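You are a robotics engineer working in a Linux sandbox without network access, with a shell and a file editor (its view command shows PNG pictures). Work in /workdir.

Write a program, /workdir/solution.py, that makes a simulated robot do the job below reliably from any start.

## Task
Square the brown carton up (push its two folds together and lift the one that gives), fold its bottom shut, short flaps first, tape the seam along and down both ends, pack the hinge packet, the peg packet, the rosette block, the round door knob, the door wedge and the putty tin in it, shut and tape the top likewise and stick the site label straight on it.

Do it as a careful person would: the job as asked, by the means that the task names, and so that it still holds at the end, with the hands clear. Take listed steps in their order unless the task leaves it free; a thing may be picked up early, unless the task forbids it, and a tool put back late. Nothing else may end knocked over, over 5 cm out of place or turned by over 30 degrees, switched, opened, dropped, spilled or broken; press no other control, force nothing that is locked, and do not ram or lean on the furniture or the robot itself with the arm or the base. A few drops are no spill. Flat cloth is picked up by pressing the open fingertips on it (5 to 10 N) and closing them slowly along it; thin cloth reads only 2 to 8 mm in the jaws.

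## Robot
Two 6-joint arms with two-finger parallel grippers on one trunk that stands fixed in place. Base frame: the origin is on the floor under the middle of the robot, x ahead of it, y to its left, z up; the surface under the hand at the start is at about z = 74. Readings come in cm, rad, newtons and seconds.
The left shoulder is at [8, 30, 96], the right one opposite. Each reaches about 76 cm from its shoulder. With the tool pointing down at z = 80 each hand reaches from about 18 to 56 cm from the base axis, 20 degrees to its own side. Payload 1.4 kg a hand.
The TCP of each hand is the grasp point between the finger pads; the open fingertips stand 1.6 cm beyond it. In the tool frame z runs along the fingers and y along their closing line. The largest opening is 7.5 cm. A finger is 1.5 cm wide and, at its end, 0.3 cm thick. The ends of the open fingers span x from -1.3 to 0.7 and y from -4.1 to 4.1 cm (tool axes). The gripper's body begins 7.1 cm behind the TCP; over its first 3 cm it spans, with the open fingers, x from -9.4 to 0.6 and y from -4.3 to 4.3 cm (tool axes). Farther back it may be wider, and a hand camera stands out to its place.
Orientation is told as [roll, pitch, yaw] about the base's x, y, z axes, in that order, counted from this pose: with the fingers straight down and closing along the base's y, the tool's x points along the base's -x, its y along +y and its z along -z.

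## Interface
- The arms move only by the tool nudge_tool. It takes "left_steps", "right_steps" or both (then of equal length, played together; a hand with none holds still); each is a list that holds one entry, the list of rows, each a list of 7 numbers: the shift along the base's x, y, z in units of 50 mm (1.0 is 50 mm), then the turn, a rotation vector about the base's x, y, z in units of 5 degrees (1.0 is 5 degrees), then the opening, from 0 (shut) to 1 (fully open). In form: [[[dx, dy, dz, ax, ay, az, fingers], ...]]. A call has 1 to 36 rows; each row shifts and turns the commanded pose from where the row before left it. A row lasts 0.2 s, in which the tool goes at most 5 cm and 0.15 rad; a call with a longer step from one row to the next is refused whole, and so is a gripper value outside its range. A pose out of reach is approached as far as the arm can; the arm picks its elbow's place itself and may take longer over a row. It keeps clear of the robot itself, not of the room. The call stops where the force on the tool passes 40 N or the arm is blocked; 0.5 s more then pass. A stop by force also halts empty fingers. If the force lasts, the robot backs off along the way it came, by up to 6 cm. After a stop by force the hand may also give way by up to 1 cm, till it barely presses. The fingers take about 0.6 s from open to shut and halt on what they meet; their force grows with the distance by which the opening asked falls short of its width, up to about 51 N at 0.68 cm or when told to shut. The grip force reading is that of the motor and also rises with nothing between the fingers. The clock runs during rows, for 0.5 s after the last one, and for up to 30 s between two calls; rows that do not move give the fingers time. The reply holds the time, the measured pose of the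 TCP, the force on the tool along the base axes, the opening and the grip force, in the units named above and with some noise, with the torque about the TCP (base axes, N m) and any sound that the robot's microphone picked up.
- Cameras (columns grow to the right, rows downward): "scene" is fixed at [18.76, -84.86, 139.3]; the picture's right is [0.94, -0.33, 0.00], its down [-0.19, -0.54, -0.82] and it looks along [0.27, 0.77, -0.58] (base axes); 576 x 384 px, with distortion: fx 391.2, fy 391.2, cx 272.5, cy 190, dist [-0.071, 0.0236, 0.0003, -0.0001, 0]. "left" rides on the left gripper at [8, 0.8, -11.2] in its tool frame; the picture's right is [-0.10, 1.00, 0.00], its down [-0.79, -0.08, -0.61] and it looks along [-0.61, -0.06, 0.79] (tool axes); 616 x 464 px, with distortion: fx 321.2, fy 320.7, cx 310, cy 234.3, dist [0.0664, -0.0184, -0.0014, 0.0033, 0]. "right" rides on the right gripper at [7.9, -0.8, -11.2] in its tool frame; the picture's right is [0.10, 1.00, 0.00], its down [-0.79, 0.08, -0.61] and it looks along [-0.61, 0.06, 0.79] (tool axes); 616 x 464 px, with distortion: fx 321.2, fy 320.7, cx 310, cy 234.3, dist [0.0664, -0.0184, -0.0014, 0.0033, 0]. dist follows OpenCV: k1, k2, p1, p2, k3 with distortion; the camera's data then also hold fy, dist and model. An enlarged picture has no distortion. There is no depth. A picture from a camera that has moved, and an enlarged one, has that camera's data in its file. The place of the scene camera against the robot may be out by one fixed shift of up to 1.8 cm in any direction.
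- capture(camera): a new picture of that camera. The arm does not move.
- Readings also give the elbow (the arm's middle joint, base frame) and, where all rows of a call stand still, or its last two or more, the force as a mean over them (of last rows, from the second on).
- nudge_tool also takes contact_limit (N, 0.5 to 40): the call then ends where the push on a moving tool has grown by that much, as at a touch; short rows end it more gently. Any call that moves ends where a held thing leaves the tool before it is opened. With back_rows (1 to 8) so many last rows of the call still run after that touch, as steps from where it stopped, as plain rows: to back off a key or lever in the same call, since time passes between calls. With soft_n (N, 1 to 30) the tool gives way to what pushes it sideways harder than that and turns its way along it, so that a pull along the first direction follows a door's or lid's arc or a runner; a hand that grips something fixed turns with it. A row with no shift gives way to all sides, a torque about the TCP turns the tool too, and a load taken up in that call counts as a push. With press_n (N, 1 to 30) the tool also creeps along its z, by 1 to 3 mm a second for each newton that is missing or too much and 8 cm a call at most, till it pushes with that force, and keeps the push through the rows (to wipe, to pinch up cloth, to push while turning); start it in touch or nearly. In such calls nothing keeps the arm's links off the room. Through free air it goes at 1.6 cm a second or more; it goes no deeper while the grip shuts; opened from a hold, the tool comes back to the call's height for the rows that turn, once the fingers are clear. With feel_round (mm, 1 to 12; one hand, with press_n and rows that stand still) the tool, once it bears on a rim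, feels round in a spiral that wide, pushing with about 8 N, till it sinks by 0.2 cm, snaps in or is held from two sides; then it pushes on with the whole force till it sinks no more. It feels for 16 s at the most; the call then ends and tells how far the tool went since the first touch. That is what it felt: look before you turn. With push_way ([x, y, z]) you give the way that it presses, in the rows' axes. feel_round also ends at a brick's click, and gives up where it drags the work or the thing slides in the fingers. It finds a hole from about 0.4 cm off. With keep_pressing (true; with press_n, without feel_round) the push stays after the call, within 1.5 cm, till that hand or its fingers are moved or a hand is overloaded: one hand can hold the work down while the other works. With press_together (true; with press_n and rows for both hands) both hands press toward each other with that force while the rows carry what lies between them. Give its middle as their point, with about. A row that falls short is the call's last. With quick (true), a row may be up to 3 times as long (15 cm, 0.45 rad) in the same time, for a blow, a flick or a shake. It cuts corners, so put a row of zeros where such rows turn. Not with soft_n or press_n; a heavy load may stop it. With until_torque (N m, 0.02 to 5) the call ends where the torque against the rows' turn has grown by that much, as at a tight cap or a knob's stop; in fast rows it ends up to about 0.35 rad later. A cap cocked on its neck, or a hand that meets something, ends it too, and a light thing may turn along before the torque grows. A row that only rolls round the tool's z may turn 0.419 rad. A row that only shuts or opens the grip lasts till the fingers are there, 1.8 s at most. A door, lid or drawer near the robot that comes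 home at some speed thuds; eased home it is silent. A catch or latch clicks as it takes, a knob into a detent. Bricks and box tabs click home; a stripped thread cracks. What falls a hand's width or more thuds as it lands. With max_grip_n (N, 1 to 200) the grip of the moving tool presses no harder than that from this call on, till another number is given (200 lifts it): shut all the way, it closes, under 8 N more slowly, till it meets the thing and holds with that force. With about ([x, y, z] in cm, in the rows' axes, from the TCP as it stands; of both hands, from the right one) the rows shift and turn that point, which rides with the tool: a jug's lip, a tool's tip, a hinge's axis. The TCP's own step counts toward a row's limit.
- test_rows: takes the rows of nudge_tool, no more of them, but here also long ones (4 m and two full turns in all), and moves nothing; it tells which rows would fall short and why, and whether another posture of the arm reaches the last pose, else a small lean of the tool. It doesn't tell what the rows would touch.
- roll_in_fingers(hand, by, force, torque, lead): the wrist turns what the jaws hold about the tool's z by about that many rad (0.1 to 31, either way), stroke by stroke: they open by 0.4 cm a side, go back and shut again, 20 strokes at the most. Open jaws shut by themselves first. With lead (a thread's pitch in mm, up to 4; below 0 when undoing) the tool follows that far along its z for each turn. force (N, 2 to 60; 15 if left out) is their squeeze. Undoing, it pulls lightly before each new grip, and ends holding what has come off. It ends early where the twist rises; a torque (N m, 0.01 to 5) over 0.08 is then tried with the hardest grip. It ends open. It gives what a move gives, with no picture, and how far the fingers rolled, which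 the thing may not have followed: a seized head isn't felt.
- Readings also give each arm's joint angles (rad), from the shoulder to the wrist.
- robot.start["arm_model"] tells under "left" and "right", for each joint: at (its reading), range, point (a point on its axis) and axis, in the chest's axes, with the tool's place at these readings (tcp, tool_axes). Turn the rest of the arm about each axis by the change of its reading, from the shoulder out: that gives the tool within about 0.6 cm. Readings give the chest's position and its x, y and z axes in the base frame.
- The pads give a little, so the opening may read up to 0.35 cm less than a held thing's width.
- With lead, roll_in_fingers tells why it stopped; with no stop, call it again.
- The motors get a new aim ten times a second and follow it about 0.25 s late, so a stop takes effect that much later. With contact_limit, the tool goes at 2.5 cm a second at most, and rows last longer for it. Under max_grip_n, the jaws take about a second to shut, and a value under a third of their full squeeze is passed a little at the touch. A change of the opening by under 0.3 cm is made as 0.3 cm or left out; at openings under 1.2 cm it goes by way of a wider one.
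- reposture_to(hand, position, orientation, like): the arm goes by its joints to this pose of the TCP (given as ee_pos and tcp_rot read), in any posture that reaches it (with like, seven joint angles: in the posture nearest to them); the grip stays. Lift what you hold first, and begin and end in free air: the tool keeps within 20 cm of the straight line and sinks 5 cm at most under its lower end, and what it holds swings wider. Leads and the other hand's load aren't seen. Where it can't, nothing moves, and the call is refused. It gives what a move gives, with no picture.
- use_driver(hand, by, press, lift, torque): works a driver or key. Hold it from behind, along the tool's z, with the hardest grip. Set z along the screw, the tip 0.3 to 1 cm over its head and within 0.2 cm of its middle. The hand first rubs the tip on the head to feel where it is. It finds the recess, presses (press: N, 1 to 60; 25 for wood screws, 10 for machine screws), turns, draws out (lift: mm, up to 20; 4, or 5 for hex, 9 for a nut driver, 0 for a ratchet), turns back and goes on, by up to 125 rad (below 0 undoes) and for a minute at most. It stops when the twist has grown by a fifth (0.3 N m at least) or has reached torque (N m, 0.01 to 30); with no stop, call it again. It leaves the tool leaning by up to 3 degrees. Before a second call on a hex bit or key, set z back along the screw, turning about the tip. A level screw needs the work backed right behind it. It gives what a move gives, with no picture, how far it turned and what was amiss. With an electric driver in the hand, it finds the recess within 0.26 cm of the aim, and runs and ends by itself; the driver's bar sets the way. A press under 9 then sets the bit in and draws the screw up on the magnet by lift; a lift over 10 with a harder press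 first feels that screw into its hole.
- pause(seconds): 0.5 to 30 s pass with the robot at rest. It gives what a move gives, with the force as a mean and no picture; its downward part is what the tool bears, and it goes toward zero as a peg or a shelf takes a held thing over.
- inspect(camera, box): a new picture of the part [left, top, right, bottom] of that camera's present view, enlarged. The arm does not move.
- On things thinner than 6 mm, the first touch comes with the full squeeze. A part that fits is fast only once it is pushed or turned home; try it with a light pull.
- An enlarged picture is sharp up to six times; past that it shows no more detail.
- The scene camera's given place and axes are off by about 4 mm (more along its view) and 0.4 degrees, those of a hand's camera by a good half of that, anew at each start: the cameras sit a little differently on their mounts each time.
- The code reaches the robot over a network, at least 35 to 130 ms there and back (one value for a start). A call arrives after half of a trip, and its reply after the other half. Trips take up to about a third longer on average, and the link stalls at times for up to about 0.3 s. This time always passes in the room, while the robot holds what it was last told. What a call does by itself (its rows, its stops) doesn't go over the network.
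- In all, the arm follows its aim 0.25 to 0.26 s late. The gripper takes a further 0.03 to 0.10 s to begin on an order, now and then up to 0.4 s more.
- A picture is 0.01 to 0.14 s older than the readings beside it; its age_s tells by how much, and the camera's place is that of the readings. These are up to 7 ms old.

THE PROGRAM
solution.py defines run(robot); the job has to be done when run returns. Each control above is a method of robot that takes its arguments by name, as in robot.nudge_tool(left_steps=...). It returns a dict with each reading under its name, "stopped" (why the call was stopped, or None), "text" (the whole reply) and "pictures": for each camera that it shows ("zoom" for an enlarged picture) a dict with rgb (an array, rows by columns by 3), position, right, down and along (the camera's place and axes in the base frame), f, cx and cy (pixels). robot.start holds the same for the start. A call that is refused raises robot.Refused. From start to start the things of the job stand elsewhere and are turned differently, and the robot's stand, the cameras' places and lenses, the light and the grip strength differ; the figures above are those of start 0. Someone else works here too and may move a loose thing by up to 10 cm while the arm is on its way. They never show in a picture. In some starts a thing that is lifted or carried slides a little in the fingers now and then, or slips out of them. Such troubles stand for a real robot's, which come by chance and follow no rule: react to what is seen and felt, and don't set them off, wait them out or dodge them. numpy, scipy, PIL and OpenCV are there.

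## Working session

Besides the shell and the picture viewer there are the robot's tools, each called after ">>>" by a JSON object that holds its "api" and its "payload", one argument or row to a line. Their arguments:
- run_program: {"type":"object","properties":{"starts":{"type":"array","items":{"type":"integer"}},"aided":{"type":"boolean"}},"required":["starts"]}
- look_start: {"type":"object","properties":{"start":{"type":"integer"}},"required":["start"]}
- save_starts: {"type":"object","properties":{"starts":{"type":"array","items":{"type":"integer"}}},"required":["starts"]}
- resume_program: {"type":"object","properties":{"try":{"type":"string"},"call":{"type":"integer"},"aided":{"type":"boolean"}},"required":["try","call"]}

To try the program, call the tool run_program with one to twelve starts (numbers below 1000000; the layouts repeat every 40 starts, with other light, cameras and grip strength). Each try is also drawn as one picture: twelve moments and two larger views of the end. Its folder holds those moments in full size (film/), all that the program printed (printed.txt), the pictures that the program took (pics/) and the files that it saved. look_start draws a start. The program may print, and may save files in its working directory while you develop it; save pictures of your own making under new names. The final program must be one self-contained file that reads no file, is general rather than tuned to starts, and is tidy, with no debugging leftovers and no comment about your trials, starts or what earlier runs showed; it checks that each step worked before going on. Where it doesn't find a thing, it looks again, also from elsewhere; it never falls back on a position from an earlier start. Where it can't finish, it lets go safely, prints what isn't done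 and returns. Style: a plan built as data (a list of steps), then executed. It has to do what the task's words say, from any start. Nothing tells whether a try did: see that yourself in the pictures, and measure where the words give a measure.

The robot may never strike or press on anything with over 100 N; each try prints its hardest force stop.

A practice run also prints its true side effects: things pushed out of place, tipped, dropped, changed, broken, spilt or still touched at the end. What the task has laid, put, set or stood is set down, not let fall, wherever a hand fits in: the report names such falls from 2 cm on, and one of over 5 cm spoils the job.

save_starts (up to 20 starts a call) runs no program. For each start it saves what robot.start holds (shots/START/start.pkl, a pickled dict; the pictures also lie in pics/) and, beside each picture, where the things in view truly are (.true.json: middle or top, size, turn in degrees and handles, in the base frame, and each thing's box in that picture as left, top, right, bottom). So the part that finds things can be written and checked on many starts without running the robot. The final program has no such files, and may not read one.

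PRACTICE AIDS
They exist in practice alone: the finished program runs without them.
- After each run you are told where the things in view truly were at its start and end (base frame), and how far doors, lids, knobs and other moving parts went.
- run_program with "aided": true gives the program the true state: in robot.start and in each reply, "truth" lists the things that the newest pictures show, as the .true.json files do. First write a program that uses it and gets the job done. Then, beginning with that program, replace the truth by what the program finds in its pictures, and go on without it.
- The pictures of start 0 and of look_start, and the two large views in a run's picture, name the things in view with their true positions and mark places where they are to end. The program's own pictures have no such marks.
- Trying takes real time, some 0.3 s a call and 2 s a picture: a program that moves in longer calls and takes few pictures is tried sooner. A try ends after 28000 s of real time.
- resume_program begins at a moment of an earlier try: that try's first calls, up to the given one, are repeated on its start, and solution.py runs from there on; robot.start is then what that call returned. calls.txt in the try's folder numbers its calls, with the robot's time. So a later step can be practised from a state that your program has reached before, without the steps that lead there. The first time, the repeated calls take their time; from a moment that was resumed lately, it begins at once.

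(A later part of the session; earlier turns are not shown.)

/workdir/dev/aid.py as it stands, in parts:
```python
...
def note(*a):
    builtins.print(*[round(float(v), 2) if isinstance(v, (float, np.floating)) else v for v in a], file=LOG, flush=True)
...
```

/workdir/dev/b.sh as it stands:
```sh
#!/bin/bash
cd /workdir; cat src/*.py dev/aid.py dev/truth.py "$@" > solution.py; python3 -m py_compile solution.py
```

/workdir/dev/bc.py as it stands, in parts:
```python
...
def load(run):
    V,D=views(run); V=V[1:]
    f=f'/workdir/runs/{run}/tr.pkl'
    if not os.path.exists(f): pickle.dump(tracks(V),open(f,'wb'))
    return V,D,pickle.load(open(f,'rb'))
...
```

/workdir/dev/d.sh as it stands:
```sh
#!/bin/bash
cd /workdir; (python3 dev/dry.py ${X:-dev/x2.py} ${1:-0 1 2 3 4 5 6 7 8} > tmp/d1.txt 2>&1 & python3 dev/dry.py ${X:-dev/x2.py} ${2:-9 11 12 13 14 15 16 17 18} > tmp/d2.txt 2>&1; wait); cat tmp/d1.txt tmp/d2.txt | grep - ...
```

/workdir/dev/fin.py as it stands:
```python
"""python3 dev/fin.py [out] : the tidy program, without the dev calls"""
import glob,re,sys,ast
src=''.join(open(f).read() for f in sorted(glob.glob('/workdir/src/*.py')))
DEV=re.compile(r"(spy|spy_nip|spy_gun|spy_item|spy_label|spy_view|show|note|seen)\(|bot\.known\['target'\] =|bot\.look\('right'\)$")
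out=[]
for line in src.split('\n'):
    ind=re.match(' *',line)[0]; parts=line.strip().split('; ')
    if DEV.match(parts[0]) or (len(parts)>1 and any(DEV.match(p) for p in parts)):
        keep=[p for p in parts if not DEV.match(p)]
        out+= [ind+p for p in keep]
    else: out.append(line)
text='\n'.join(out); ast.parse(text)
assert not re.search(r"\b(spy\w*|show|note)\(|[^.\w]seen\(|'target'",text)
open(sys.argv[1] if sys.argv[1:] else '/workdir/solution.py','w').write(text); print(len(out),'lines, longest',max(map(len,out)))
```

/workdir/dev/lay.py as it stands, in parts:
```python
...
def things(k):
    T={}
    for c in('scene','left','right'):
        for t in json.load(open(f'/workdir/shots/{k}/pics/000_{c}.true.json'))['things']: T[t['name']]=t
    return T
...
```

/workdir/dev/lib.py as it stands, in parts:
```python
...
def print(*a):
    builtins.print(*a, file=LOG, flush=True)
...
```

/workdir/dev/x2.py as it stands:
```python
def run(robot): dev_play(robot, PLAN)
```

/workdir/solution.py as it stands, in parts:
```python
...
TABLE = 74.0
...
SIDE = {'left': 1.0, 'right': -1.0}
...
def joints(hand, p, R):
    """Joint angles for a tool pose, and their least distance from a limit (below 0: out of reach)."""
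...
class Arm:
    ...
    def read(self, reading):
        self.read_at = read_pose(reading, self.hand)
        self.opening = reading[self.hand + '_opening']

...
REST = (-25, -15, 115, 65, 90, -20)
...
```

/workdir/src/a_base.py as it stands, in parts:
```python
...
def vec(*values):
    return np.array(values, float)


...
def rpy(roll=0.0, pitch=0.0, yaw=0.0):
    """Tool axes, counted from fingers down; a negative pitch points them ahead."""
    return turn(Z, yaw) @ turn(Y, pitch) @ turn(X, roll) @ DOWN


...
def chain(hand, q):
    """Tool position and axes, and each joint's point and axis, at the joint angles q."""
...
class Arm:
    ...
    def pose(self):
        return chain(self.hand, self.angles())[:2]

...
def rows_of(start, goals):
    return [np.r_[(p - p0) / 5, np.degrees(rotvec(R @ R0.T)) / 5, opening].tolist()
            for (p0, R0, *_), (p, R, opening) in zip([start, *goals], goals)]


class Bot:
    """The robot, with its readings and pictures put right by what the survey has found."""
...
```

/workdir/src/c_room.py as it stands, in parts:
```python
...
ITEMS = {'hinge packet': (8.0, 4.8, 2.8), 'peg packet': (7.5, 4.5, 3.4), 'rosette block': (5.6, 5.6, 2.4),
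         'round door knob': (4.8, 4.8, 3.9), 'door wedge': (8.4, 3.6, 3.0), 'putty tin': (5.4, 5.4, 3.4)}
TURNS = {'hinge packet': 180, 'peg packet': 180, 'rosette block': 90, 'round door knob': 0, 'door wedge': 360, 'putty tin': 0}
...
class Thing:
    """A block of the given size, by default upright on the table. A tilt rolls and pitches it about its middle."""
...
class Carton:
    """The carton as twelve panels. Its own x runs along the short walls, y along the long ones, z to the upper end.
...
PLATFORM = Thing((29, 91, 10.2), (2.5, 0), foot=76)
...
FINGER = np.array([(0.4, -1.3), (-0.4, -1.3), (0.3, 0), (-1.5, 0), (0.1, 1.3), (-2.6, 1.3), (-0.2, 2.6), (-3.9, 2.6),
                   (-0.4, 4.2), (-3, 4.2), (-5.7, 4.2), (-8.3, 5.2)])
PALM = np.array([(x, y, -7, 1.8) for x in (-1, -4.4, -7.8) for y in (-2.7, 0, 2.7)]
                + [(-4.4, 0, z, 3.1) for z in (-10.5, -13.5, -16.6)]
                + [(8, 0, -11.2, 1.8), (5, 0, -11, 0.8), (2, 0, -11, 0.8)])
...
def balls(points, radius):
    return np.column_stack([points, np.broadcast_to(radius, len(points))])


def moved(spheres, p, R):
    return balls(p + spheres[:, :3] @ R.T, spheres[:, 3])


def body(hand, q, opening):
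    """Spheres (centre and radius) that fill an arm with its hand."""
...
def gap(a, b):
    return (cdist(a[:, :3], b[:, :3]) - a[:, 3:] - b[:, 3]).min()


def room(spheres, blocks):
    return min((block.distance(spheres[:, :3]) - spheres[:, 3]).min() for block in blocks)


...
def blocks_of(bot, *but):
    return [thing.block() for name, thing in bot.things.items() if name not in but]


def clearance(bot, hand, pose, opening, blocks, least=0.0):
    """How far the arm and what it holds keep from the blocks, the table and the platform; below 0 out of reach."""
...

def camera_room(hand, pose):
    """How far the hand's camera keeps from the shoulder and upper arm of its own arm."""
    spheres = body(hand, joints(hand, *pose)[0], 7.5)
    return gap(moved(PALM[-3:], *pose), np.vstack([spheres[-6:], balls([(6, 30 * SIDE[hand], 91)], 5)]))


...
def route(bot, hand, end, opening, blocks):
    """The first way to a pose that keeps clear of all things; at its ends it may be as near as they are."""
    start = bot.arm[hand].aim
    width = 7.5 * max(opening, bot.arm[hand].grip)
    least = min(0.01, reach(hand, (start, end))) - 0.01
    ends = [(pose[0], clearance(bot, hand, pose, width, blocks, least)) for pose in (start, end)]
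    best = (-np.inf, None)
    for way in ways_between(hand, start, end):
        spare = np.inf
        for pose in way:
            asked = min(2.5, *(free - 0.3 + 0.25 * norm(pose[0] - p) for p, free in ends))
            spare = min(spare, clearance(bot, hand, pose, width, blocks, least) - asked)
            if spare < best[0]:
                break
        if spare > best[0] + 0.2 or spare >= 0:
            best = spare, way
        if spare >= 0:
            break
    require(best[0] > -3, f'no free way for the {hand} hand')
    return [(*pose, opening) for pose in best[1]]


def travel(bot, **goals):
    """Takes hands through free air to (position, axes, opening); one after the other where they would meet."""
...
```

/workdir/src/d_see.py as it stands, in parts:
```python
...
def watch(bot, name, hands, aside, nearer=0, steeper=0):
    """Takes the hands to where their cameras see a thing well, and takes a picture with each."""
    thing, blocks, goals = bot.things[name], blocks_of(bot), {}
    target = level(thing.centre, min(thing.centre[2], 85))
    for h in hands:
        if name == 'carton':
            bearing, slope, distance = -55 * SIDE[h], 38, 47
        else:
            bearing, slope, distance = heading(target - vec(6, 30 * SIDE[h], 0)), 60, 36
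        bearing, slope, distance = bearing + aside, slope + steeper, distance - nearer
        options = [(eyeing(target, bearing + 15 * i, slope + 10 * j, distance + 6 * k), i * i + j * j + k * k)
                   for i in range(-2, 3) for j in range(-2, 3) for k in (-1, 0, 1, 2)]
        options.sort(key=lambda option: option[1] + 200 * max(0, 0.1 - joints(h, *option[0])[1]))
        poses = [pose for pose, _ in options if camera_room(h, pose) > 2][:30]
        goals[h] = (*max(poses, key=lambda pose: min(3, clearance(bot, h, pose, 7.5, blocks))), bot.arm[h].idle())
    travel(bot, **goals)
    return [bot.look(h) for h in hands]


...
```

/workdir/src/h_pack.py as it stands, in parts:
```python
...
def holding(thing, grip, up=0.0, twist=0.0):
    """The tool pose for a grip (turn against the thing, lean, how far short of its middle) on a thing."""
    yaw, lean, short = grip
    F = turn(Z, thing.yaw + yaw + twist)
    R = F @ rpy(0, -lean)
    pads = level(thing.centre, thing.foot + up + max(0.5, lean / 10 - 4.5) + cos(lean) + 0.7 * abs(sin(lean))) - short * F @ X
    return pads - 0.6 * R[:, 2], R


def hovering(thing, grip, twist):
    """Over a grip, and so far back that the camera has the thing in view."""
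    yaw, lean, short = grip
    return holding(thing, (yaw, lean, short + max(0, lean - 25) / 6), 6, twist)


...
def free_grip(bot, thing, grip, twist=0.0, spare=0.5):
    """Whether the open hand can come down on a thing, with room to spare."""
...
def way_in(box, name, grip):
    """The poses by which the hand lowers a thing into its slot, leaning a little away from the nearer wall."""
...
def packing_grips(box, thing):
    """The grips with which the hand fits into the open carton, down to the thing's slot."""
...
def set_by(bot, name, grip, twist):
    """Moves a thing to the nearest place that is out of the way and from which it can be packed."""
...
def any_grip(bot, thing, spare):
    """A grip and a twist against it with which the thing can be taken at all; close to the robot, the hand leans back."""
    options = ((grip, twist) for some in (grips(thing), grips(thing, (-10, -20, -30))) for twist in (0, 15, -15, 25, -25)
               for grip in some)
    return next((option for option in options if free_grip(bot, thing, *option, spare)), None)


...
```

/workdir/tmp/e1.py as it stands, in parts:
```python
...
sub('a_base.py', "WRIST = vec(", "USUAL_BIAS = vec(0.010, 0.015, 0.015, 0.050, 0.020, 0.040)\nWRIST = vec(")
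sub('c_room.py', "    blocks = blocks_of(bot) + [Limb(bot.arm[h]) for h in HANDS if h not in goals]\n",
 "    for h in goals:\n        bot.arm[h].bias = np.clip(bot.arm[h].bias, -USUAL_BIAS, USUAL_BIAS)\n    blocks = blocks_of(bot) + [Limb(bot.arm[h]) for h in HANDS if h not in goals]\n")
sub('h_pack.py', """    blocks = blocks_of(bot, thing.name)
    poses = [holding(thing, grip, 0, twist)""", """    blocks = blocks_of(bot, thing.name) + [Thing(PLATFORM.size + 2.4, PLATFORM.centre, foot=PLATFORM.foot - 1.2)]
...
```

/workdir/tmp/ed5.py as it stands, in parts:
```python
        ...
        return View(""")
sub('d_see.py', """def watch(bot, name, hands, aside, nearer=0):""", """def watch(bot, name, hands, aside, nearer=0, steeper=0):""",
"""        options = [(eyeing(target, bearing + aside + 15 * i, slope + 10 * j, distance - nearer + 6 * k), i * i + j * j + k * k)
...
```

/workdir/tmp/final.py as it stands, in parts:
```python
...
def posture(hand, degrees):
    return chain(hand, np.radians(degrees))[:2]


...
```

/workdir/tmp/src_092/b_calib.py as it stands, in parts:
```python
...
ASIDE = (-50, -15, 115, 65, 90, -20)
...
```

```bash
cd /workdir; ls -l --time-style=+%T runs/138_start36/printed.txt; tail -125 runs/138_start471/calls.txt | awk '{printf "%s:%.1f:%s  ", $1,$2-p,substr($4,1,3); p=$2} END{print ""}'; python3 - <<'E'
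import cv2,json,numpy as np,glob
fs=sorted(glob.glob('runs/138_start471/pics/*_left.png'),key=lambda f:int(f.split('/')[-1].split('_')[0]))[-20:]
ims=[]
for f in fs:
    im=cv2.resize(cv2.imread(f)[::-1,::-1],(308,232)).copy(); j=json.load(open(f[:-3]+'json'))
    print(f[-12:-9],np.round(j['position'],1),np.round(j['along'],2),np.round(j['right'],2))
    cv2.putText(im,f[-12:-9],(4,20),0,.6,(0,255,255),2); ims.append(im)
cv2.imwrite('tmp/m.png',np.vstack([np.hstack(ims[i:i+5]) for i in (0,5,10,15)]))
E
```

```text
-rw-r--r-- 1 agent agent 97 15:09:05 runs/138_start36/printed.txt
524:1078.8:nud  525:2.5:pau  526:0.1:cap  527:1.7:nud  528:0.8:nud  529:0.8:nud  530:0.7:nud  531:0.8:nud  532:0.8:nud  533:0.8:nud  534:0.8:nud  535:0.8:nud  536:1.6:pau  537:1.2:nud  538:1.2:nud  539:1.8:nud  540:0.8:rep  541:3.0:nud  542:2.6:pau  543:0.1:cap  544:0.1:cap  545:2.0:nud  546:2.8:pau  547:0.1:cap  548:0.1:cap  549:3.9:nud  550:2.6:pau  551:0.0:cap  552:0.2:cap  553:6.9:nud  554:2.6:pau  555:0.1:cap  556:0.1:cap  557:3.1:nud  558:2.6:pau  559:0.1:cap  560:0.1:cap  561:2.0:nud  562:2.6:pau  563:0.1:cap  564:0.1:cap  565:4.0:nud  566:2.6:pau  567:0.1:cap  568:0.1:cap  569:2.1:nud  570:2.6:pau  571:0.1:cap  572:0.1:cap  573:1.8:nud  574:2.6:pau  575:0.1:cap  576:0.1:cap  577:1.4:nud  578:20.7:nud  579:2.5:pau  580:0.1:cap  581:1.7:nud  582:0.8:nud  583:0.8:nud  584:0.8:nud  585:0.8:nud  586:0.8:nud  587:0.7:nud  588:0.8:nud  589:0.8:nud  590:1.6:pau  591:1.2:nud  592:1.2:nud  593:1.9:nud  594:0.8:rep  595:3.1:nud  596:2.5:pau  597:0.1:cap  598:0.1:cap  599:2.1:nud  600:2.6:pau  601:0.1:cap  602:0.1:cap  603:3.9:nud  604:2.5:pau  605:0.1:cap  606:0.1:cap  607:6.8:nud  608:2.6:pau  609:0.0:cap  610:0.1:cap  611:3.1:nud  612:2.6:pau  613:0.0:cap  614:0.1:cap  615:2.2:nud  616:2.6:pau  617:0.0:cap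  618:0.1:cap  619:4.1:nud  620:2.6:pau  621:0.1:cap  622:0.1:cap  623:2.0:nud  624:2.6:pau  625:0.1:cap  626:0.1:cap  627:1.9:nud  628:2.6:pau  629:0.1:cap  630:0.1:cap  631:1.4:nud  632:21.8:nud  633:2.6:pau  634:0.1:cap  635:1.7:nud  636:0.8:nud  637:0.8:nud  638:0.8:nud  639:0.7:nud  640:0.8:nud  641:0.8:nud  642:0.8:nud  643:0.8:nud  644:1.6:pau  645:1.2:nud  646:1.2:nud  647:1.8:nud  648:0.8:rep  
594 [ 34.3   9.7 106.1] [ 0.85  0.18 -0.5 ] [-0.18  0.98  0.06]
598 [ 20.8   8.8 116.1] [ 0.65  0.27 -0.71] [-0.67  0.65 -0.37]
602 [ 40.2  31.3 107.3] [-0.21 -0.21 -0.96] [-0.86 -0.43  0.28]
606 [ 41.6  54.7 115.6] [ 0.46 -0.54 -0.7 ] [0.89 0.28 0.37]
610 [ 41.5  26.5 108.7] [ 0.02 -0.82 -0.58] [ 0.99 -0.05  0.1 ]
614 [ 34.6  28.5 107.9] [-0.15 -0.73 -0.66] [ 0.77 -0.5   0.39]
618 [ 22.2  44.8 100.1] [ 0.78 -0.19 -0.59] [0.41 0.87 0.27]
622 [ 23.9  50.4 111.3] [ 0.86  0.27 -0.44] [-0.23  0.96  0.14]
626 [ 12.2  48.2 114.5] [ 0.7   0.07 -0.71] [0.04 0.99 0.13]
632 [ 13.5  22.9 103.5] [ 0.48  0.6  -0.64] [-0.79  0.62 -0.01]
649 [ 34.4   9.7 106.2] [ 0.85  0.18 -0.49] [-0.18  0.98  0.06]
653 [ 20.8   9.  115.9] [ 0.64  0.27 -0.72] [-0.67  0.65 -0.36]
657 [ 40.1  31.3 107.4] [-0.2  -0.21 -0.96] [-0.86 -0.43  0.28]
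661 [ 41.6  54.6 115.6] [ 0.46 -0.55 -0.7 ] [0.89 0.28 0.37]
665 [ 41.5  26.6 108.7] [ 0.02 -0.82 -0.57] [ 0.99 -0.05  0.1 ]
669 [ 34.5  28.6 107.9] [-0.14 -0.74 -0.66] [ 0.77 -0.5   0.39]
673 [ 22.2  44.8 100.2] [ 0.78 -0.19 -0.59] [0.41 0.87 0.27]
678 [ 23.9  50.4 111.3] [ 0.85  0.27 -0.45] [-0.23  0.96  0.14]
682 [ 12.2  48.2 114.5] [ 0.7   0.07 -0.71] [0.04 0.99 0.14]
687 [ 13.5  23.  103.4] [ 0.48  0.6  -0.65] [-0.79  0.62 -0.01]
```

View /workdir/tmp/m.png

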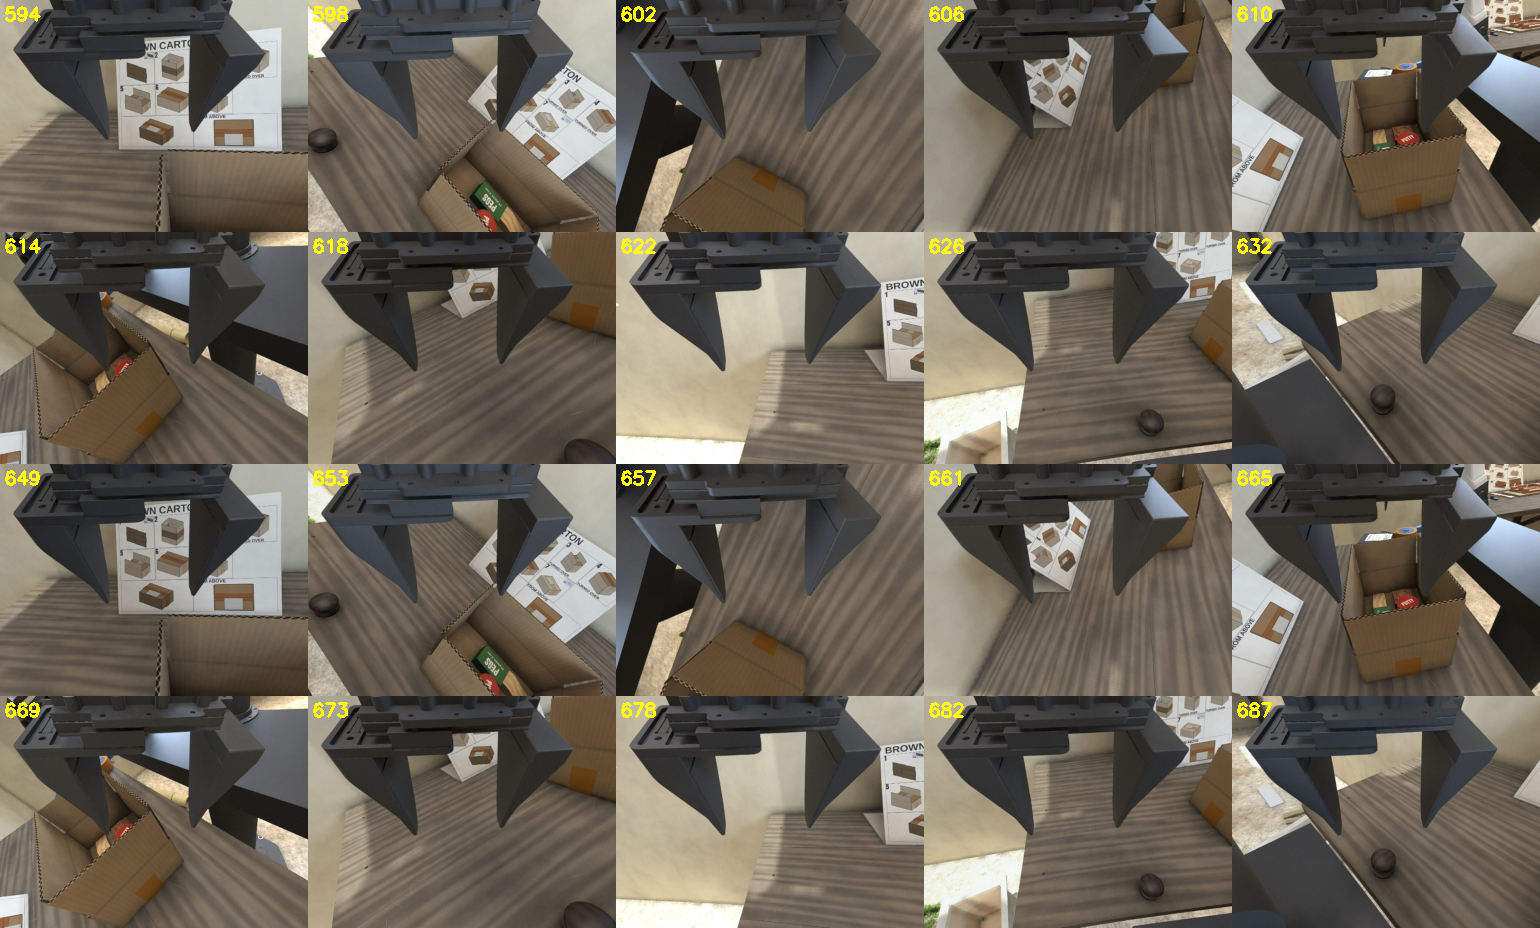

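```bash
cd /workdir; sed -n 455,490p runs/138_start471/calls.txt | awk '{printf "%s:%.1f:%s  ", $1,$2-p,substr($4,1,3); p=$2} END{print ""}'; python3 - <<'E'
import cv2,json,numpy as np,glob
fs=sorted(glob.glob('runs/138_start471/pics/*_left.png'),key=lambda f:int(f.split('/')[-1].split('_')[0]))[-34:-28]
ims=[]
for f in fs:
    im=cv2.resize(cv2.imread(f)[::-1,::-1],(462,348)).copy(); j=json.load(open(f[:-3]+'json'))
    print(f[-12:-9],np.round(j['position'],1),np.round(j['along'],2),np.round(j['right'],2))
    cv2.putText(im,f[-12:-9],(4,20),0,.6,(0,255,255),2); ims.append(im)
cv2.imwrite('tmp/m.png',np.vstack([np.hstack(ims[i:i+3]) for i in (0,3)]))
E
cat > dev/x21.py <<'E'
def run(robot):
    bot=Bot(robot); bot.things={'carton':Carton(vec(48,0,0),0,-90,-88)}
    travel(bot,left=(vec(30,37,98),rpy(0,0),1),right=(*posture('right',ASIDE),1))
    r=np.random.default_rng(1); n=0
    while n<170:
        q=np.radians(r.uniform((-50,-50,110,10,55,-70),(50,5,165,87,125,70))); pose=chain('left',q)[:2]
        B=body('left',q,7.5); c=camera_room('left',pose); own=np.vstack([B[-6:],balls([(6,30,91)],5)]); g=gap(B[:36],own)
        if room(B[:-3],[PLATFORM])<2 or pose[0][2]<76 or not -2<min(c,g)<4.5: continue
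        n+=1; t=robot.test_rows(left_steps=[rows_of(bot.left.sent,[(*pose,1.0)])])['text']
        note('ok' if 'every row' in t else 'NO' if 'no clear posture' in t else 'WAY',round(c,1),round(g,1),np.degrees(q).round())
E
dev/b.sh dev/x21.py
```

```text
455:945.3:nud  456:1.0:nud  457:1.6:nud  458:1.2:nud  459:1.2:nud  460:0.9:nud  461:1.6:nud  462:3.4:nud  463:2.5:nud  464:2.6:pau  465:0.1:cap  466:2.6:nud  467:2.6:pau  468:0.0:cap  469:0.1:cap  470:8.8:nud  471:2.5:pau  472:0.1:cap  473:1.5:nud  474:1.0:nud  475:1.0:nud  476:1.2:nud  477:1.0:nud  478:1.2:nud  479:1.0:nud  480:1.0:nud  481:4.8:nud  482:1.6:pau  483:1.1:nud  484:1.5:nud  485:2.4:nud  486:3.4:nud  487:3.0:nud  488:2.6:pau  489:0.1:cap  490:0.0:cap  
500 [ 35.8   9.  106. ] [ 0.24 -0.75 -0.61] [ 0.92 -0.03  0.4 ]
513 [ 28.2  14.8 111.7] [ 0.43 -0.63 -0.64] [0.84 0.54 0.03]
516 [ 18.   30.3 108.6] [ 0.53 -0.79 -0.31] [0.84 0.54 0.06]
520 [21.  32.7 94.3] [ 0.28  0.42 -0.86] [-0.84  0.54 -0.01]
538 [ 34.4   9.6 106.4] [ 0.85  0.18 -0.49] [-0.18  0.98  0.05]
542 [ 20.9   8.7 116.5] [ 0.66  0.27 -0.71] [-0.67  0.64 -0.38]
```

>>> {"api": "run_program", "payload": {
  "starts": [31],
  "aided": true
}}

```text
start 31: the program ran to its end; ended at 16 s after 171 calls; force stops 0; side effects: none; picture: runs/139_start31/film.png
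truly, at the start (base frame, cm): brown carton middle [30.8, 15.5, 74.2], turned -91.0 degrees; hinge packet middle [35.8, 32.6, 75.4], turned 4.0 degrees; brown carton inside top [26.3, 15.5, 82.8], turned -91.0 degrees; peg packet middle [48.5, 51.1, 75.7], turned 124.0 degrees; rosette block middle [54.6, 40.5, 75.2], turned -166.0 degrees; round door knob middle [24.7, 37.2, 75.9], turned -102.0 degrees; door wedge middle [53.0, 26.3, 75.5], turned 26.0 degrees; putty tin middle [33.7, 53.6, 75.7], turned -69.0 degrees; site label middle [39.2, -43.9, 81.5], turned -108.0 degrees; brown carton back wall middle [30.6, -1.5, 75.2], turned to 178.0 degrees (shut 90.0, open 0.0); brown carton back bottom flap middle [21.2, -1.4, 75.2], turned to 0.0 degrees (shut 90.0, open 0.0); brown carton back top flap middle [40.0, -1.6, 75.2], turned to 0.0 degrees (shut 90.0, open 0.0); brown carton front bottom flap middle [21.4, 15.5, 74.2], turned to 0.0 degrees (shut 90.0, open 0.0); brown carton left wall middle [30.8, 19.0, 74.9], turned to 2.0 degrees (shut 90.0, open 0.0); brown carton left bottom flap middle [21.8, 19.1, 74.9], turned to 0.0 degrees (shut 90.0, open 0.0); brown carton front top flap middle [40.2, 15.4, 74.2], turned to 0.0 degrees (shut 90.0, open 0.0)
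truly, at the end (base frame, cm): brown carton middle [30.8, 15.5, 74.2], turned -91.0 degrees; hinge packet middle [35.8, 32.6, 75.4], turned 4.0 degrees; brown carton inside top [26.3, 15.5, 82.8], turned -91.0 degrees; peg packet middle [48.5, 51.1, 75.7], turned 124.0 degrees; rosette block middle [54.6, 40.5, 75.2], turned -166.0 degrees; round door knob middle [24.7, 37.2, 75.9], turned -102.0 degrees; door wedge middle [53.0, 26.3, 75.5], turned 26.0 degrees; putty tin middle [33.7, 53.6, 75.7], turned -69.0 degrees; site label middle [39.2, -43.9, 81.5], turned -108.0 degrees; brown carton left wall middle [30.8, 19.0, 74.9], turned to 2.0 degrees (shut 90.0, open 0.0); brown carton left bottom flap middle [21.8, 19.1, 74.9], turned to 0.0 degrees (shut 90.0, open 0.0); brown carton left top flap middle [39.8, 18.9, 74.9], turned to 0.0 degrees (shut 90.0, open 0.0); label feeder middle [41.7, -44.7, 77.7], turned -108.0 degrees; brown carton front bottom flap middle [21.4, 15.5, 74.2], turned to 0.0 degrees (shut 90.0, open 0.0); brown carton front top flap middle [40.2, 15.4, 74.2], turned to 0.0 degrees (shut 90.0, open 0.0); blue tape gun middle [40.0, -26.7, 76.9], turned -9.0 degrees
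truly, parts that move: brown carton back wall turns from 90 (shut) to 0 (open) degrees: 178 at the start, 178 to 178 on the way, 178 at the end; brown carton back bottom flap turns from 90 (shut) to 0 (open) degrees: 0 at the start, 0 to 0 on the way, 0 at the end; brown carton back top flap turns from 90 (shut) to 0 (open) degrees: 0 at the start, 0 to 0 on the way, 0 at the end; brown carton front bottom flap turns from 90 (shut) to 0 (open) degrees: 0 at the start, 0 to 0 on the way, 0 at the end; brown carton left wall turns from 90 (shut) to 0 (open) degrees: 2 at the start, 2 to 2 on the way, 2 at the end; brown carton left bottom flap turns from 90 (shut) to 0 (open) degrees: 0 at the start, 0 to 0 on the way, 0 at the end; brown carton front top flap turns from 90 (shut) to 0 (open) degrees: 0 at the start, 0 to 0 on the way, 0 at the end; brown carton left top flap turns from 90 (shut) to 0 (open) degrees: 0 at the start, 0 to 0 on the way, 0 at the end
```

```bash
cd /workdir; cp tmp/clean_4.py solution.py; for k in ok NO WAY; do echo -n "$k: "; grep "^$k" runs/139_start31/log.txt | sort -k2,2n | awk '{printf "%s/%s ",$2,$3}' | cut -c1-900; echo; done
```

```text
ok: -1.8/1.0 -0.4/3.4 -0.4/7.1 -0.3/2.2 -0.3/4.1 -0.2/6.7 -0.1/6.6 0.0/8.8 0.2/7.8 0.3/2.3 0.3/7.8 0.4/0.7 0.4/5.0 0.4/7.7 0.5/7.2 0.5/8.6 0.6/4.7 0.6/9.1 0.6/9.9 0.7/10.2 0.9/-0.1 0.9/2.5 0.9/6.1 0.9/7.9 1.0/8.7 1.1/5.5 1.1/6.4 1.1/6.8 1.1/8.9 1.1/9.1 1.2/0.9 1.2/3.1 1.2/4.4 1.2/5.5 1.3/10.6 1.4/10.2 1.4/7.8 1.4/9.7 1.5/10.2 1.5/10.5 1.5/11.4 1.5/7.3 1.6/0.0 1.6/8.4 1.6/8.4 1.7/8.0 1.8/11.5 1.8/6.4 1.9/1.1 1.9/1.5 1.9/5.4 1.9/6.8 1.9/8.6 1.9/8.7 2.1/2.2 2.1/4.5 2.1/7.6 2.2/10.0 2.3/4.8 2.3/4.9 2.4/5.4 2.4/6.9 2.5/10.6 2.5/11.4 2.5/6.4 2.5/9.2 2.6/12.2 2.6/9.4 2.6/9.9 2.7/11.2 2.7/5.0 2.8/1.9 2.8/10.2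 2.8/10.7 2.8/12.1 2.8/12.5 2.9/11.5 3.0/8.1 3.0/8.3 3.1/10.1 3.1/11.8 3.1/2.5 3.1/7.8 3.2/6.6 3.2/9.4 3.2/9.9 3.3/10.7 3.3/6.8 3.5/11.4 3.5/9.9 3.6/2.4 3.7/0.1 3.8/4.3 3.9/11.7 3.9/12.0 3.9/7.1 3.9/7.2 3.9/9.4 4.0/11.9 4.0/12.7 4.0/5.5 4.0/7.8 4.0/9.2 4.1/1.6 4.1/13.3 4.1/13.3 4.2/12.1 4.3/10.6

NO: -1.8/4.9 -1.5/5.3 -1.4/2.1 -1.1/7.1 -1.1/8.7 -0.8/4.5 -0.2/-0.5 -0.0/7.8 0.1/-1.9 0.8/-1.0 1.7/-0.5 2.0/-0.8 2.5/0.3 3.8/-0.3 4.1/-1.8 4.2/-1.4 4.3/0.1 5.2/-0.0 6.1/-1.4 6.1/-2.0 6.4/0.7 6.5/-0.3 6.6/-1.5 6.8/-0.8 7.7/-0.6 

WAY: -0.7/-0.1 1.3/7.7 1.5/6.8 2.0/5.6 2.3/5.8 7.8/1.2 
```

View /workdir/tmp/m.png

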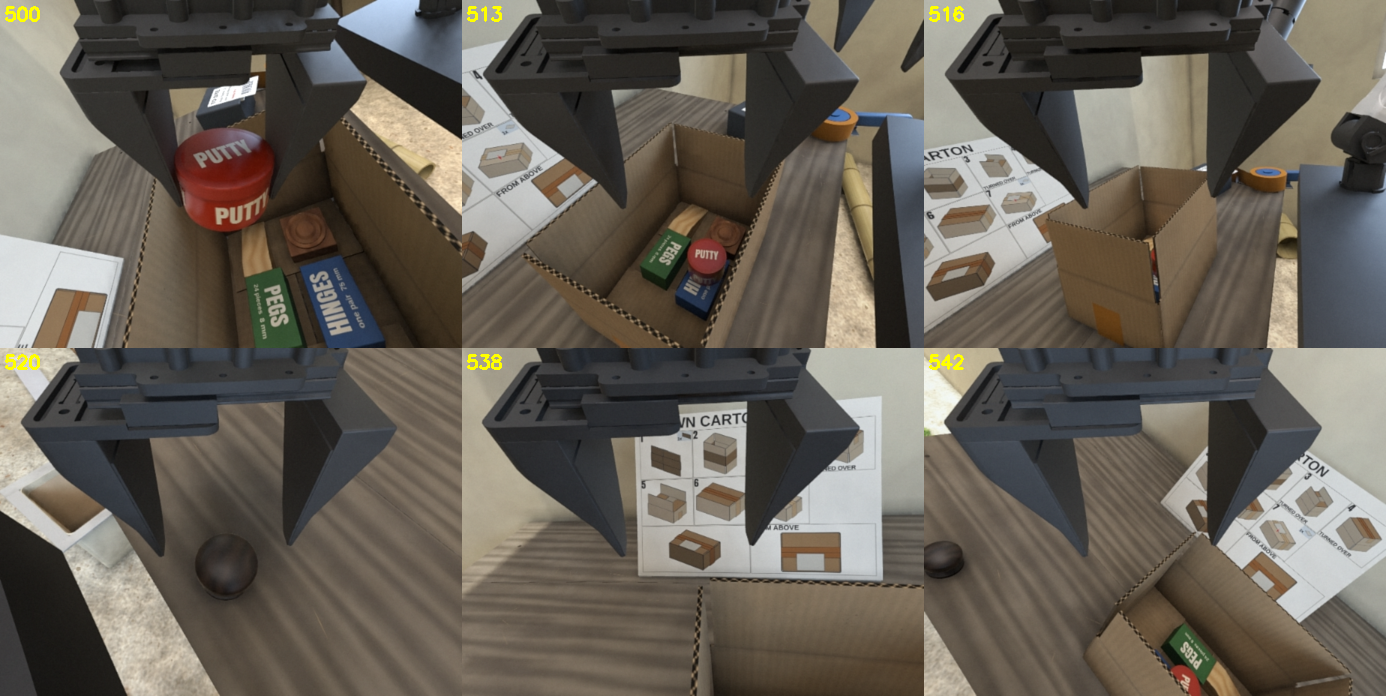

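```bash
cd /workdir; python3 - <<'E'
import cv2,json,numpy as np,glob
rows=[]
for run in ('138_start36','135_start32'):
    C=[l.split() for l in open(f'runs/{run}/calls.txt')]; T=[float(c[1]) for c in C]
    # recover = a 1 s pause followed by two nudges
    k=[i for i in range(1,len(C)-3) if C[i][3]=='pause' and 1.4<T[i]-T[i-1]<1.8 and C[i+1][3]=='nudge_tool' and C[i+2][3]=='nudge_tool' and 700<T[i]<1300]
    i=k[-1]; print(run,[T[j] for j in k]); print(' '.join(f'{C[j][0]}:{T[j]-T[j-1]:.1f}:{C[j][3][:3]}' for j in range(i-22,i+10)))
    n=sum(c[3]=='capture' for c in C[:i])
    fs=sorted([f for f in glob.glob(f'runs/{run}/pics/*.png') if not f.split('/')[-1].startswith('000')],key=lambda f:int(f.split('/')[-1].split('_')[0]))
    fs=[f for f in fs[:n] if 'left' in f][-2:]+[f for f in fs[n:] if 'left' in f][:2]; ims=[]
    for f in fs:
        im=cv2.resize(cv2.imread(f)[::-1,::-1],(385,290)).copy(); j=json.load(open(f[:-3]+'json'))
        print(f[-12:-9],np.round(j['position'],1),np.round(j['along'],2),np.round(j['right'],2))
        cv2.putText(im,run[-2:]+' '+f[-12:-9],(4,20),0,.6,(0,255,255),2); ims.append(im)
    rows.append(np.hstack(ims))
cv2.imwrite('tmp/m.png',np.vstack(rows))
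E
```

```text
138_start36 [783.1]
339:1.3:nud 340:1.0:nud 341:1.1:nud 342:1.6:nud 343:3.7:nud 344:2.8:nud 345:2.6:pau 346:0.1:cap 347:2.6:nud 348:2.6:pau 349:0.2:cap 350:0.1:cap 351:8.6:nud 352:2.7:pau 353:0.1:cap 354:1.3:nud 355:1.1:nud 356:1.1:nud 357:1.3:nud 358:1.0:nud 359:1.5:nud 360:1.2:nud 361:1.6:pau 362:1.3:nud 363:1.2:nud 364:1.7:nud 365:4.3:nud 366:0.9:rep 367:0.8:rep 368:3.6:nud 369:2.6:pau 370:0.2:cap
394 [ 19.8  31.2 108.5] [ 0.49 -0.82 -0.31] [0.87 0.48 0.09]
398 [42.3 59.9 87.5] [ 0.96  0.09 -0.27] [-0.07  0.99  0.08]
416 [ 19.7  31.1 108.3] [ 0.48 -0.82 -0.32] [0.87 0.48 0.08]
420 [ 19.5  31.4 108.3] [ 0.48 -0.82 -0.32] [0.87 0.48 0.08]
135_start32 [1168.0]
556:1.0:nud 557:1.0:nud 558:1.5:nud 559:1.2:nud 560:1.0:nud 561:0.9:nud 562:1.6:nud 563:3.3:nud 564:2.3:nud 565:2.5:pau 566:0.1:cap 567:2.4:nud 568:2.5:pau 569:0.1:cap 570:0.1:cap 571:7.0:nud 572:2.6:pau 573:0.0:cap 574:1.5:nud 575:1.1:nud 576:1.0:nud 577:1.2:nud 578:1.6:pau 579:1.2:nud 580:1.1:nud 581:2.0:nud 582:4.4:nud 583:0.8:rep 584:0.7:rep 585:3.5:nud 586:2.5:pau 587:0.1:cap
621 [ 17.6  30.8 108.7] [ 0.48 -0.81 -0.33] [0.87 0.48 0.08]
625 [42.  60.2 88.9] [ 0.91  0.18 -0.37] [-0.17  0.98  0.07]
639 [ 17.4  31.1 108.8] [ 0.47 -0.81 -0.35] [0.87 0.48 0.06]
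643 [ 17.3  31.7 108.8] [ 0.47 -0.81 -0.34] [0.88 0.48 0.06]
```

View /workdir/tmp/m.png

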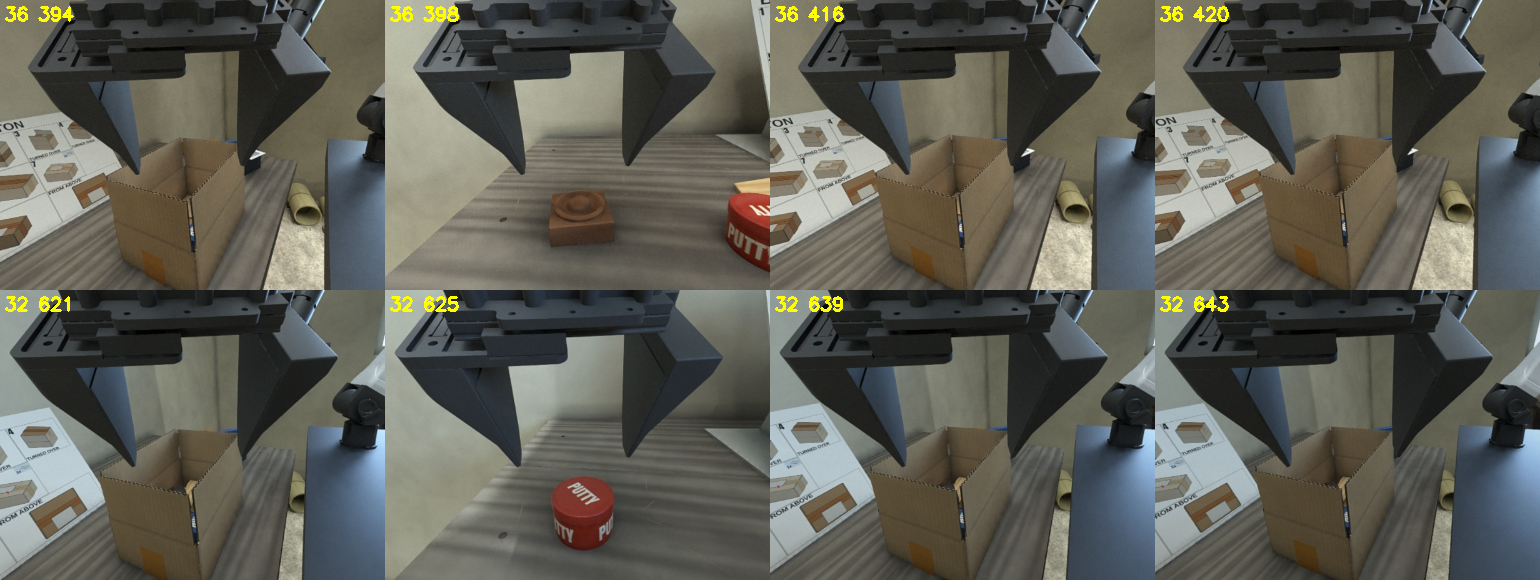

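```bash
cd /workdir; python3 - <<'E'
def sub(f,*p):
    f='src/'+f; s=open(f).read()
    for a,b in zip(p[::2],p[1::2]):
        assert s.count(a)==1,(f,a,s.count(a)); s=s.replace(a,b)
    open(f,'w').write(s)
sub('c_room.py',
'''def camera_room(hand, pose):
    """How far the hand's camera keeps from the shoulder and upper arm of its own arm."""
    spheres = body(hand, joints(hand, *pose)[0], 7.5)
    return gap(moved(PALM[-3:], *pose), np.vstack([spheres[-6:], balls([(6, 30 * SIDE[hand], 91)], 5)]))
''','''def own_room(hand, pose):
    """How far a hand with its camera keeps from its own shoulder and upper arm."""
    spheres = body(hand, joints(hand, *pose)[0], 7.5)
    return gap(spheres[:2 * len(FINGER) + len(PALM)], np.vstack([spheres[-6:], balls([(6, 30 * SIDE[hand], 91)], 5)]))
''',
'''    start = bot.arm[hand].aim
    width =''','''    def free_at(pose):
        return min(clearance(bot, hand, pose, width, blocks, least), own_room(hand, pose) + 0.5)

    start = bot.arm[hand].aim
    width =''',
"    ends = [(pose[0], clearance(bot, hand, pose, width, blocks, least)) for pose in (start, end)]\n","    ends = [(pose[0], free_at(pose)) for pose in (start, end)]\n",
"            spare = min(spare, clearance(bot, hand, pose, width, blocks, least) - asked)\n","            spare = min(spare, free_at(pose) - asked)\n")
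sub('d_see.py',"if camera_room(h, pose) > 2]","if own_room(h, pose) > 3]")
sub('h_pack.py',
'''    """The tool pose for a grip (turn against the thing, lean, how far short of its middle) on a thing."""
    yaw, lean, short = grip
''','''    """The tool pose for a grip (turn against the thing, lean, how far short of its middle) on a thing.

    A hand that stands upright or leans back stays shorter on a round thing, which would else be squeezed out.
    """
    yaw, lean, short = grip
    short += max(0, 10 - lean) / 28 * (not TURNS[thing.name])
''')
E
python3 dev/fin.py; cat > tmp/t31.py <<'E'
import pickle,numpy as np,time
np.set_printoptions(precision=1,suppress=True,linewidth=160)
exec(open('/workdir/solution.py').read())
class R0: start=pickle.load(open('/workdir/shots/0/start.pkl','rb'))
bot=Bot(R0); bot.known['edges']=(21,-70,70); bot.known['work place']=vec(39,0,TABLE)
box=Carton(vec(39,0,0),0,lower=[90]*4); n='round door knob'
bot.right.aim=posture('right',REST); out=[]
def travel(b,**g):
    for h in g:
        t=time.time(); w=route(b,h,g[h][:2],1,blocks_of(b)); b.arm[h].aim=w[-1][:2]
        out.append('%d:%.1f/%.1f/%.1fs'%(len(w),min(own_room(h,q[:2]) for q in w),min(clearance(b,h,q[:2],7.5,blocks_of(b),-1) for q in w),time.time()-t))
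Bot.look=lambda *a:0
def take(b,n,g,tw=0): travel(b,left=(*hovering(b.things[n],g,tw),1)); b.left.aim=holding(b.things[n],g,6,tw)
def set_down(b,t,p,R): travel(b,left=(p+6*Z,R,0)); out.append(str(t.centre))
for xy in ((24.7,37.2),(23.9,35.3),(22.5,36),(24,28),(23,44),(27.8,40),(26.5,43)):
    t=Thing(ITEMS[n],xy,0,name=n); bot.things={'carton':box,n:t}; bot.left.aim=posture('left',REST); out.clear()
    for aside in (35,-35,0): watch(bot,n,['left'],aside,10)
    for aside in (0,25,-25): watch(bot,n,['left'],aside)
    G=[g for g in packing_grips(box,t) if free_grip(bot,t,g)]
    g=any_grip(bot,t,.5) or any_grip(bot,t,.2)
    if G: take(bot,n,G[0]); travel(bot,left=(*way_in(box,n,G[0])[0][0],0))
    elif g: set_by(bot,n,*g)
    print(xy,G[:1],g,'\n   ',*out)
E
python3 tmp/t31.py & X=dev/x2.py N=10 dev/d.sh "2" "5"; wait; tail -qn1 tmp/d1.txt tmp/d2.txt
```

```text
2544 lines, longest 140
(24.7, 37.2) [(75, 5, np.float64(0.0))] ((75, 15, np.float64(0.0)), 0) 
    10:3.2/6.2/0.0s 19:3.3/3.4/0.1s 4:3.4/4.2/0.0s 4:3.3/6.5/0.0s 9:2.1/9.6/0.1s 12:3.2/9.6/0.1s 20:2.6/2.0/0.2s 22:8.0/1.0/0.1s
(23.9, 35.3) [] ((60, -10, np.float64(0.0)), 0) 
    8:3.5/3.2/0.0s 16:3.0/4.1/0.1s 5:2.4/4.1/0.0s 8:2.2/4.5/0.0s 12:2.3/8.0/0.1s 9:2.7/10.9/0.1s 9:2.0/1.9/0.0s 5:6.1/2.7/0.0s [29.2 36.2 76. ]
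(22.5, 36) [] ((0, -30, np.float64(0.0)), 0) 
    8:3.3/7.0/0.0s 12:2.1/3.4/0.1s 5:2.9/4.1/0.0s 5:3.4/5.6/0.0s 9:2.2/10.8/0.1s 9:2.2/10.8/0.1s 8:3.7/3.1/0.0s 3:6.5/2.9/0.0s [28.6 38.2 76. ]
(24, 28) [] ((60, -10, np.float64(0.0)), 0) 
    8:2.3/3.5/0.0s 16:2.7/3.5/0.1s 5:3.4/4.1/0.0s 5:3.7/7.2/0.0s 9:2.4/10.9/0.1s 9:2.4/10.8/0.1s 12:3.5/2.0/0.2s 8:6.8/2.7/0.0s [29.9 27.9 76. ]
(23, 44) [] ((45, -20, np.float64(0.0)), 0) 
    10:3.8/6.2/0.0s 14:2.2/4.3/0.1s 3:4.2/3.6/0.0s 7:3.5/3.5/0.0s 6:3.1/9.6/0.0s 15:3.0/9.6/0.1s 9:5.8/1.8/0.1s 2:8.0/2.7/0.0s [26.8 42.  76. ]
(27.8, 40) [(45, 5, np.float64(0.0))] ((60, 20, np.float64(0.0)), 0) 
    9:4.6/5.6/0.0s 11:2.7/5.4/0.1s 4:3.5/6.7/0.0s 4:3.3/6.6/0.0s 12:3.6/9.9/0.1s 10:2.0/9.9/0.0s 8:4.0/2.7/0.0s 21:7.0/1.0/0.1s
(26.5, 43) [(60, 5, np.float64(0.0))] ((60, 20, np.float64(0.0)), 0) 
    9:4.7/4.5/0.0s 11:3.0/4.1/0.0s 4:3.8/5.0/0.0s 4:3.4/5.2/0.0s 8:2.1/9.7/0.0s 10:2.2/9.7/0.0s 9:3.9/2.7/0.0s 22:8.0/1.0/0.1s
  5 lay_tape: feeder 0.5 r [ 40. -25.  98.] Lroll:2
t 1004
t 986
```

```bash
cd /workdir; python3 dev/fin.py; cp solution.py tmp/clean_5.py; cp -r src src_old10
```

```text
2544 lines, longest 140
```

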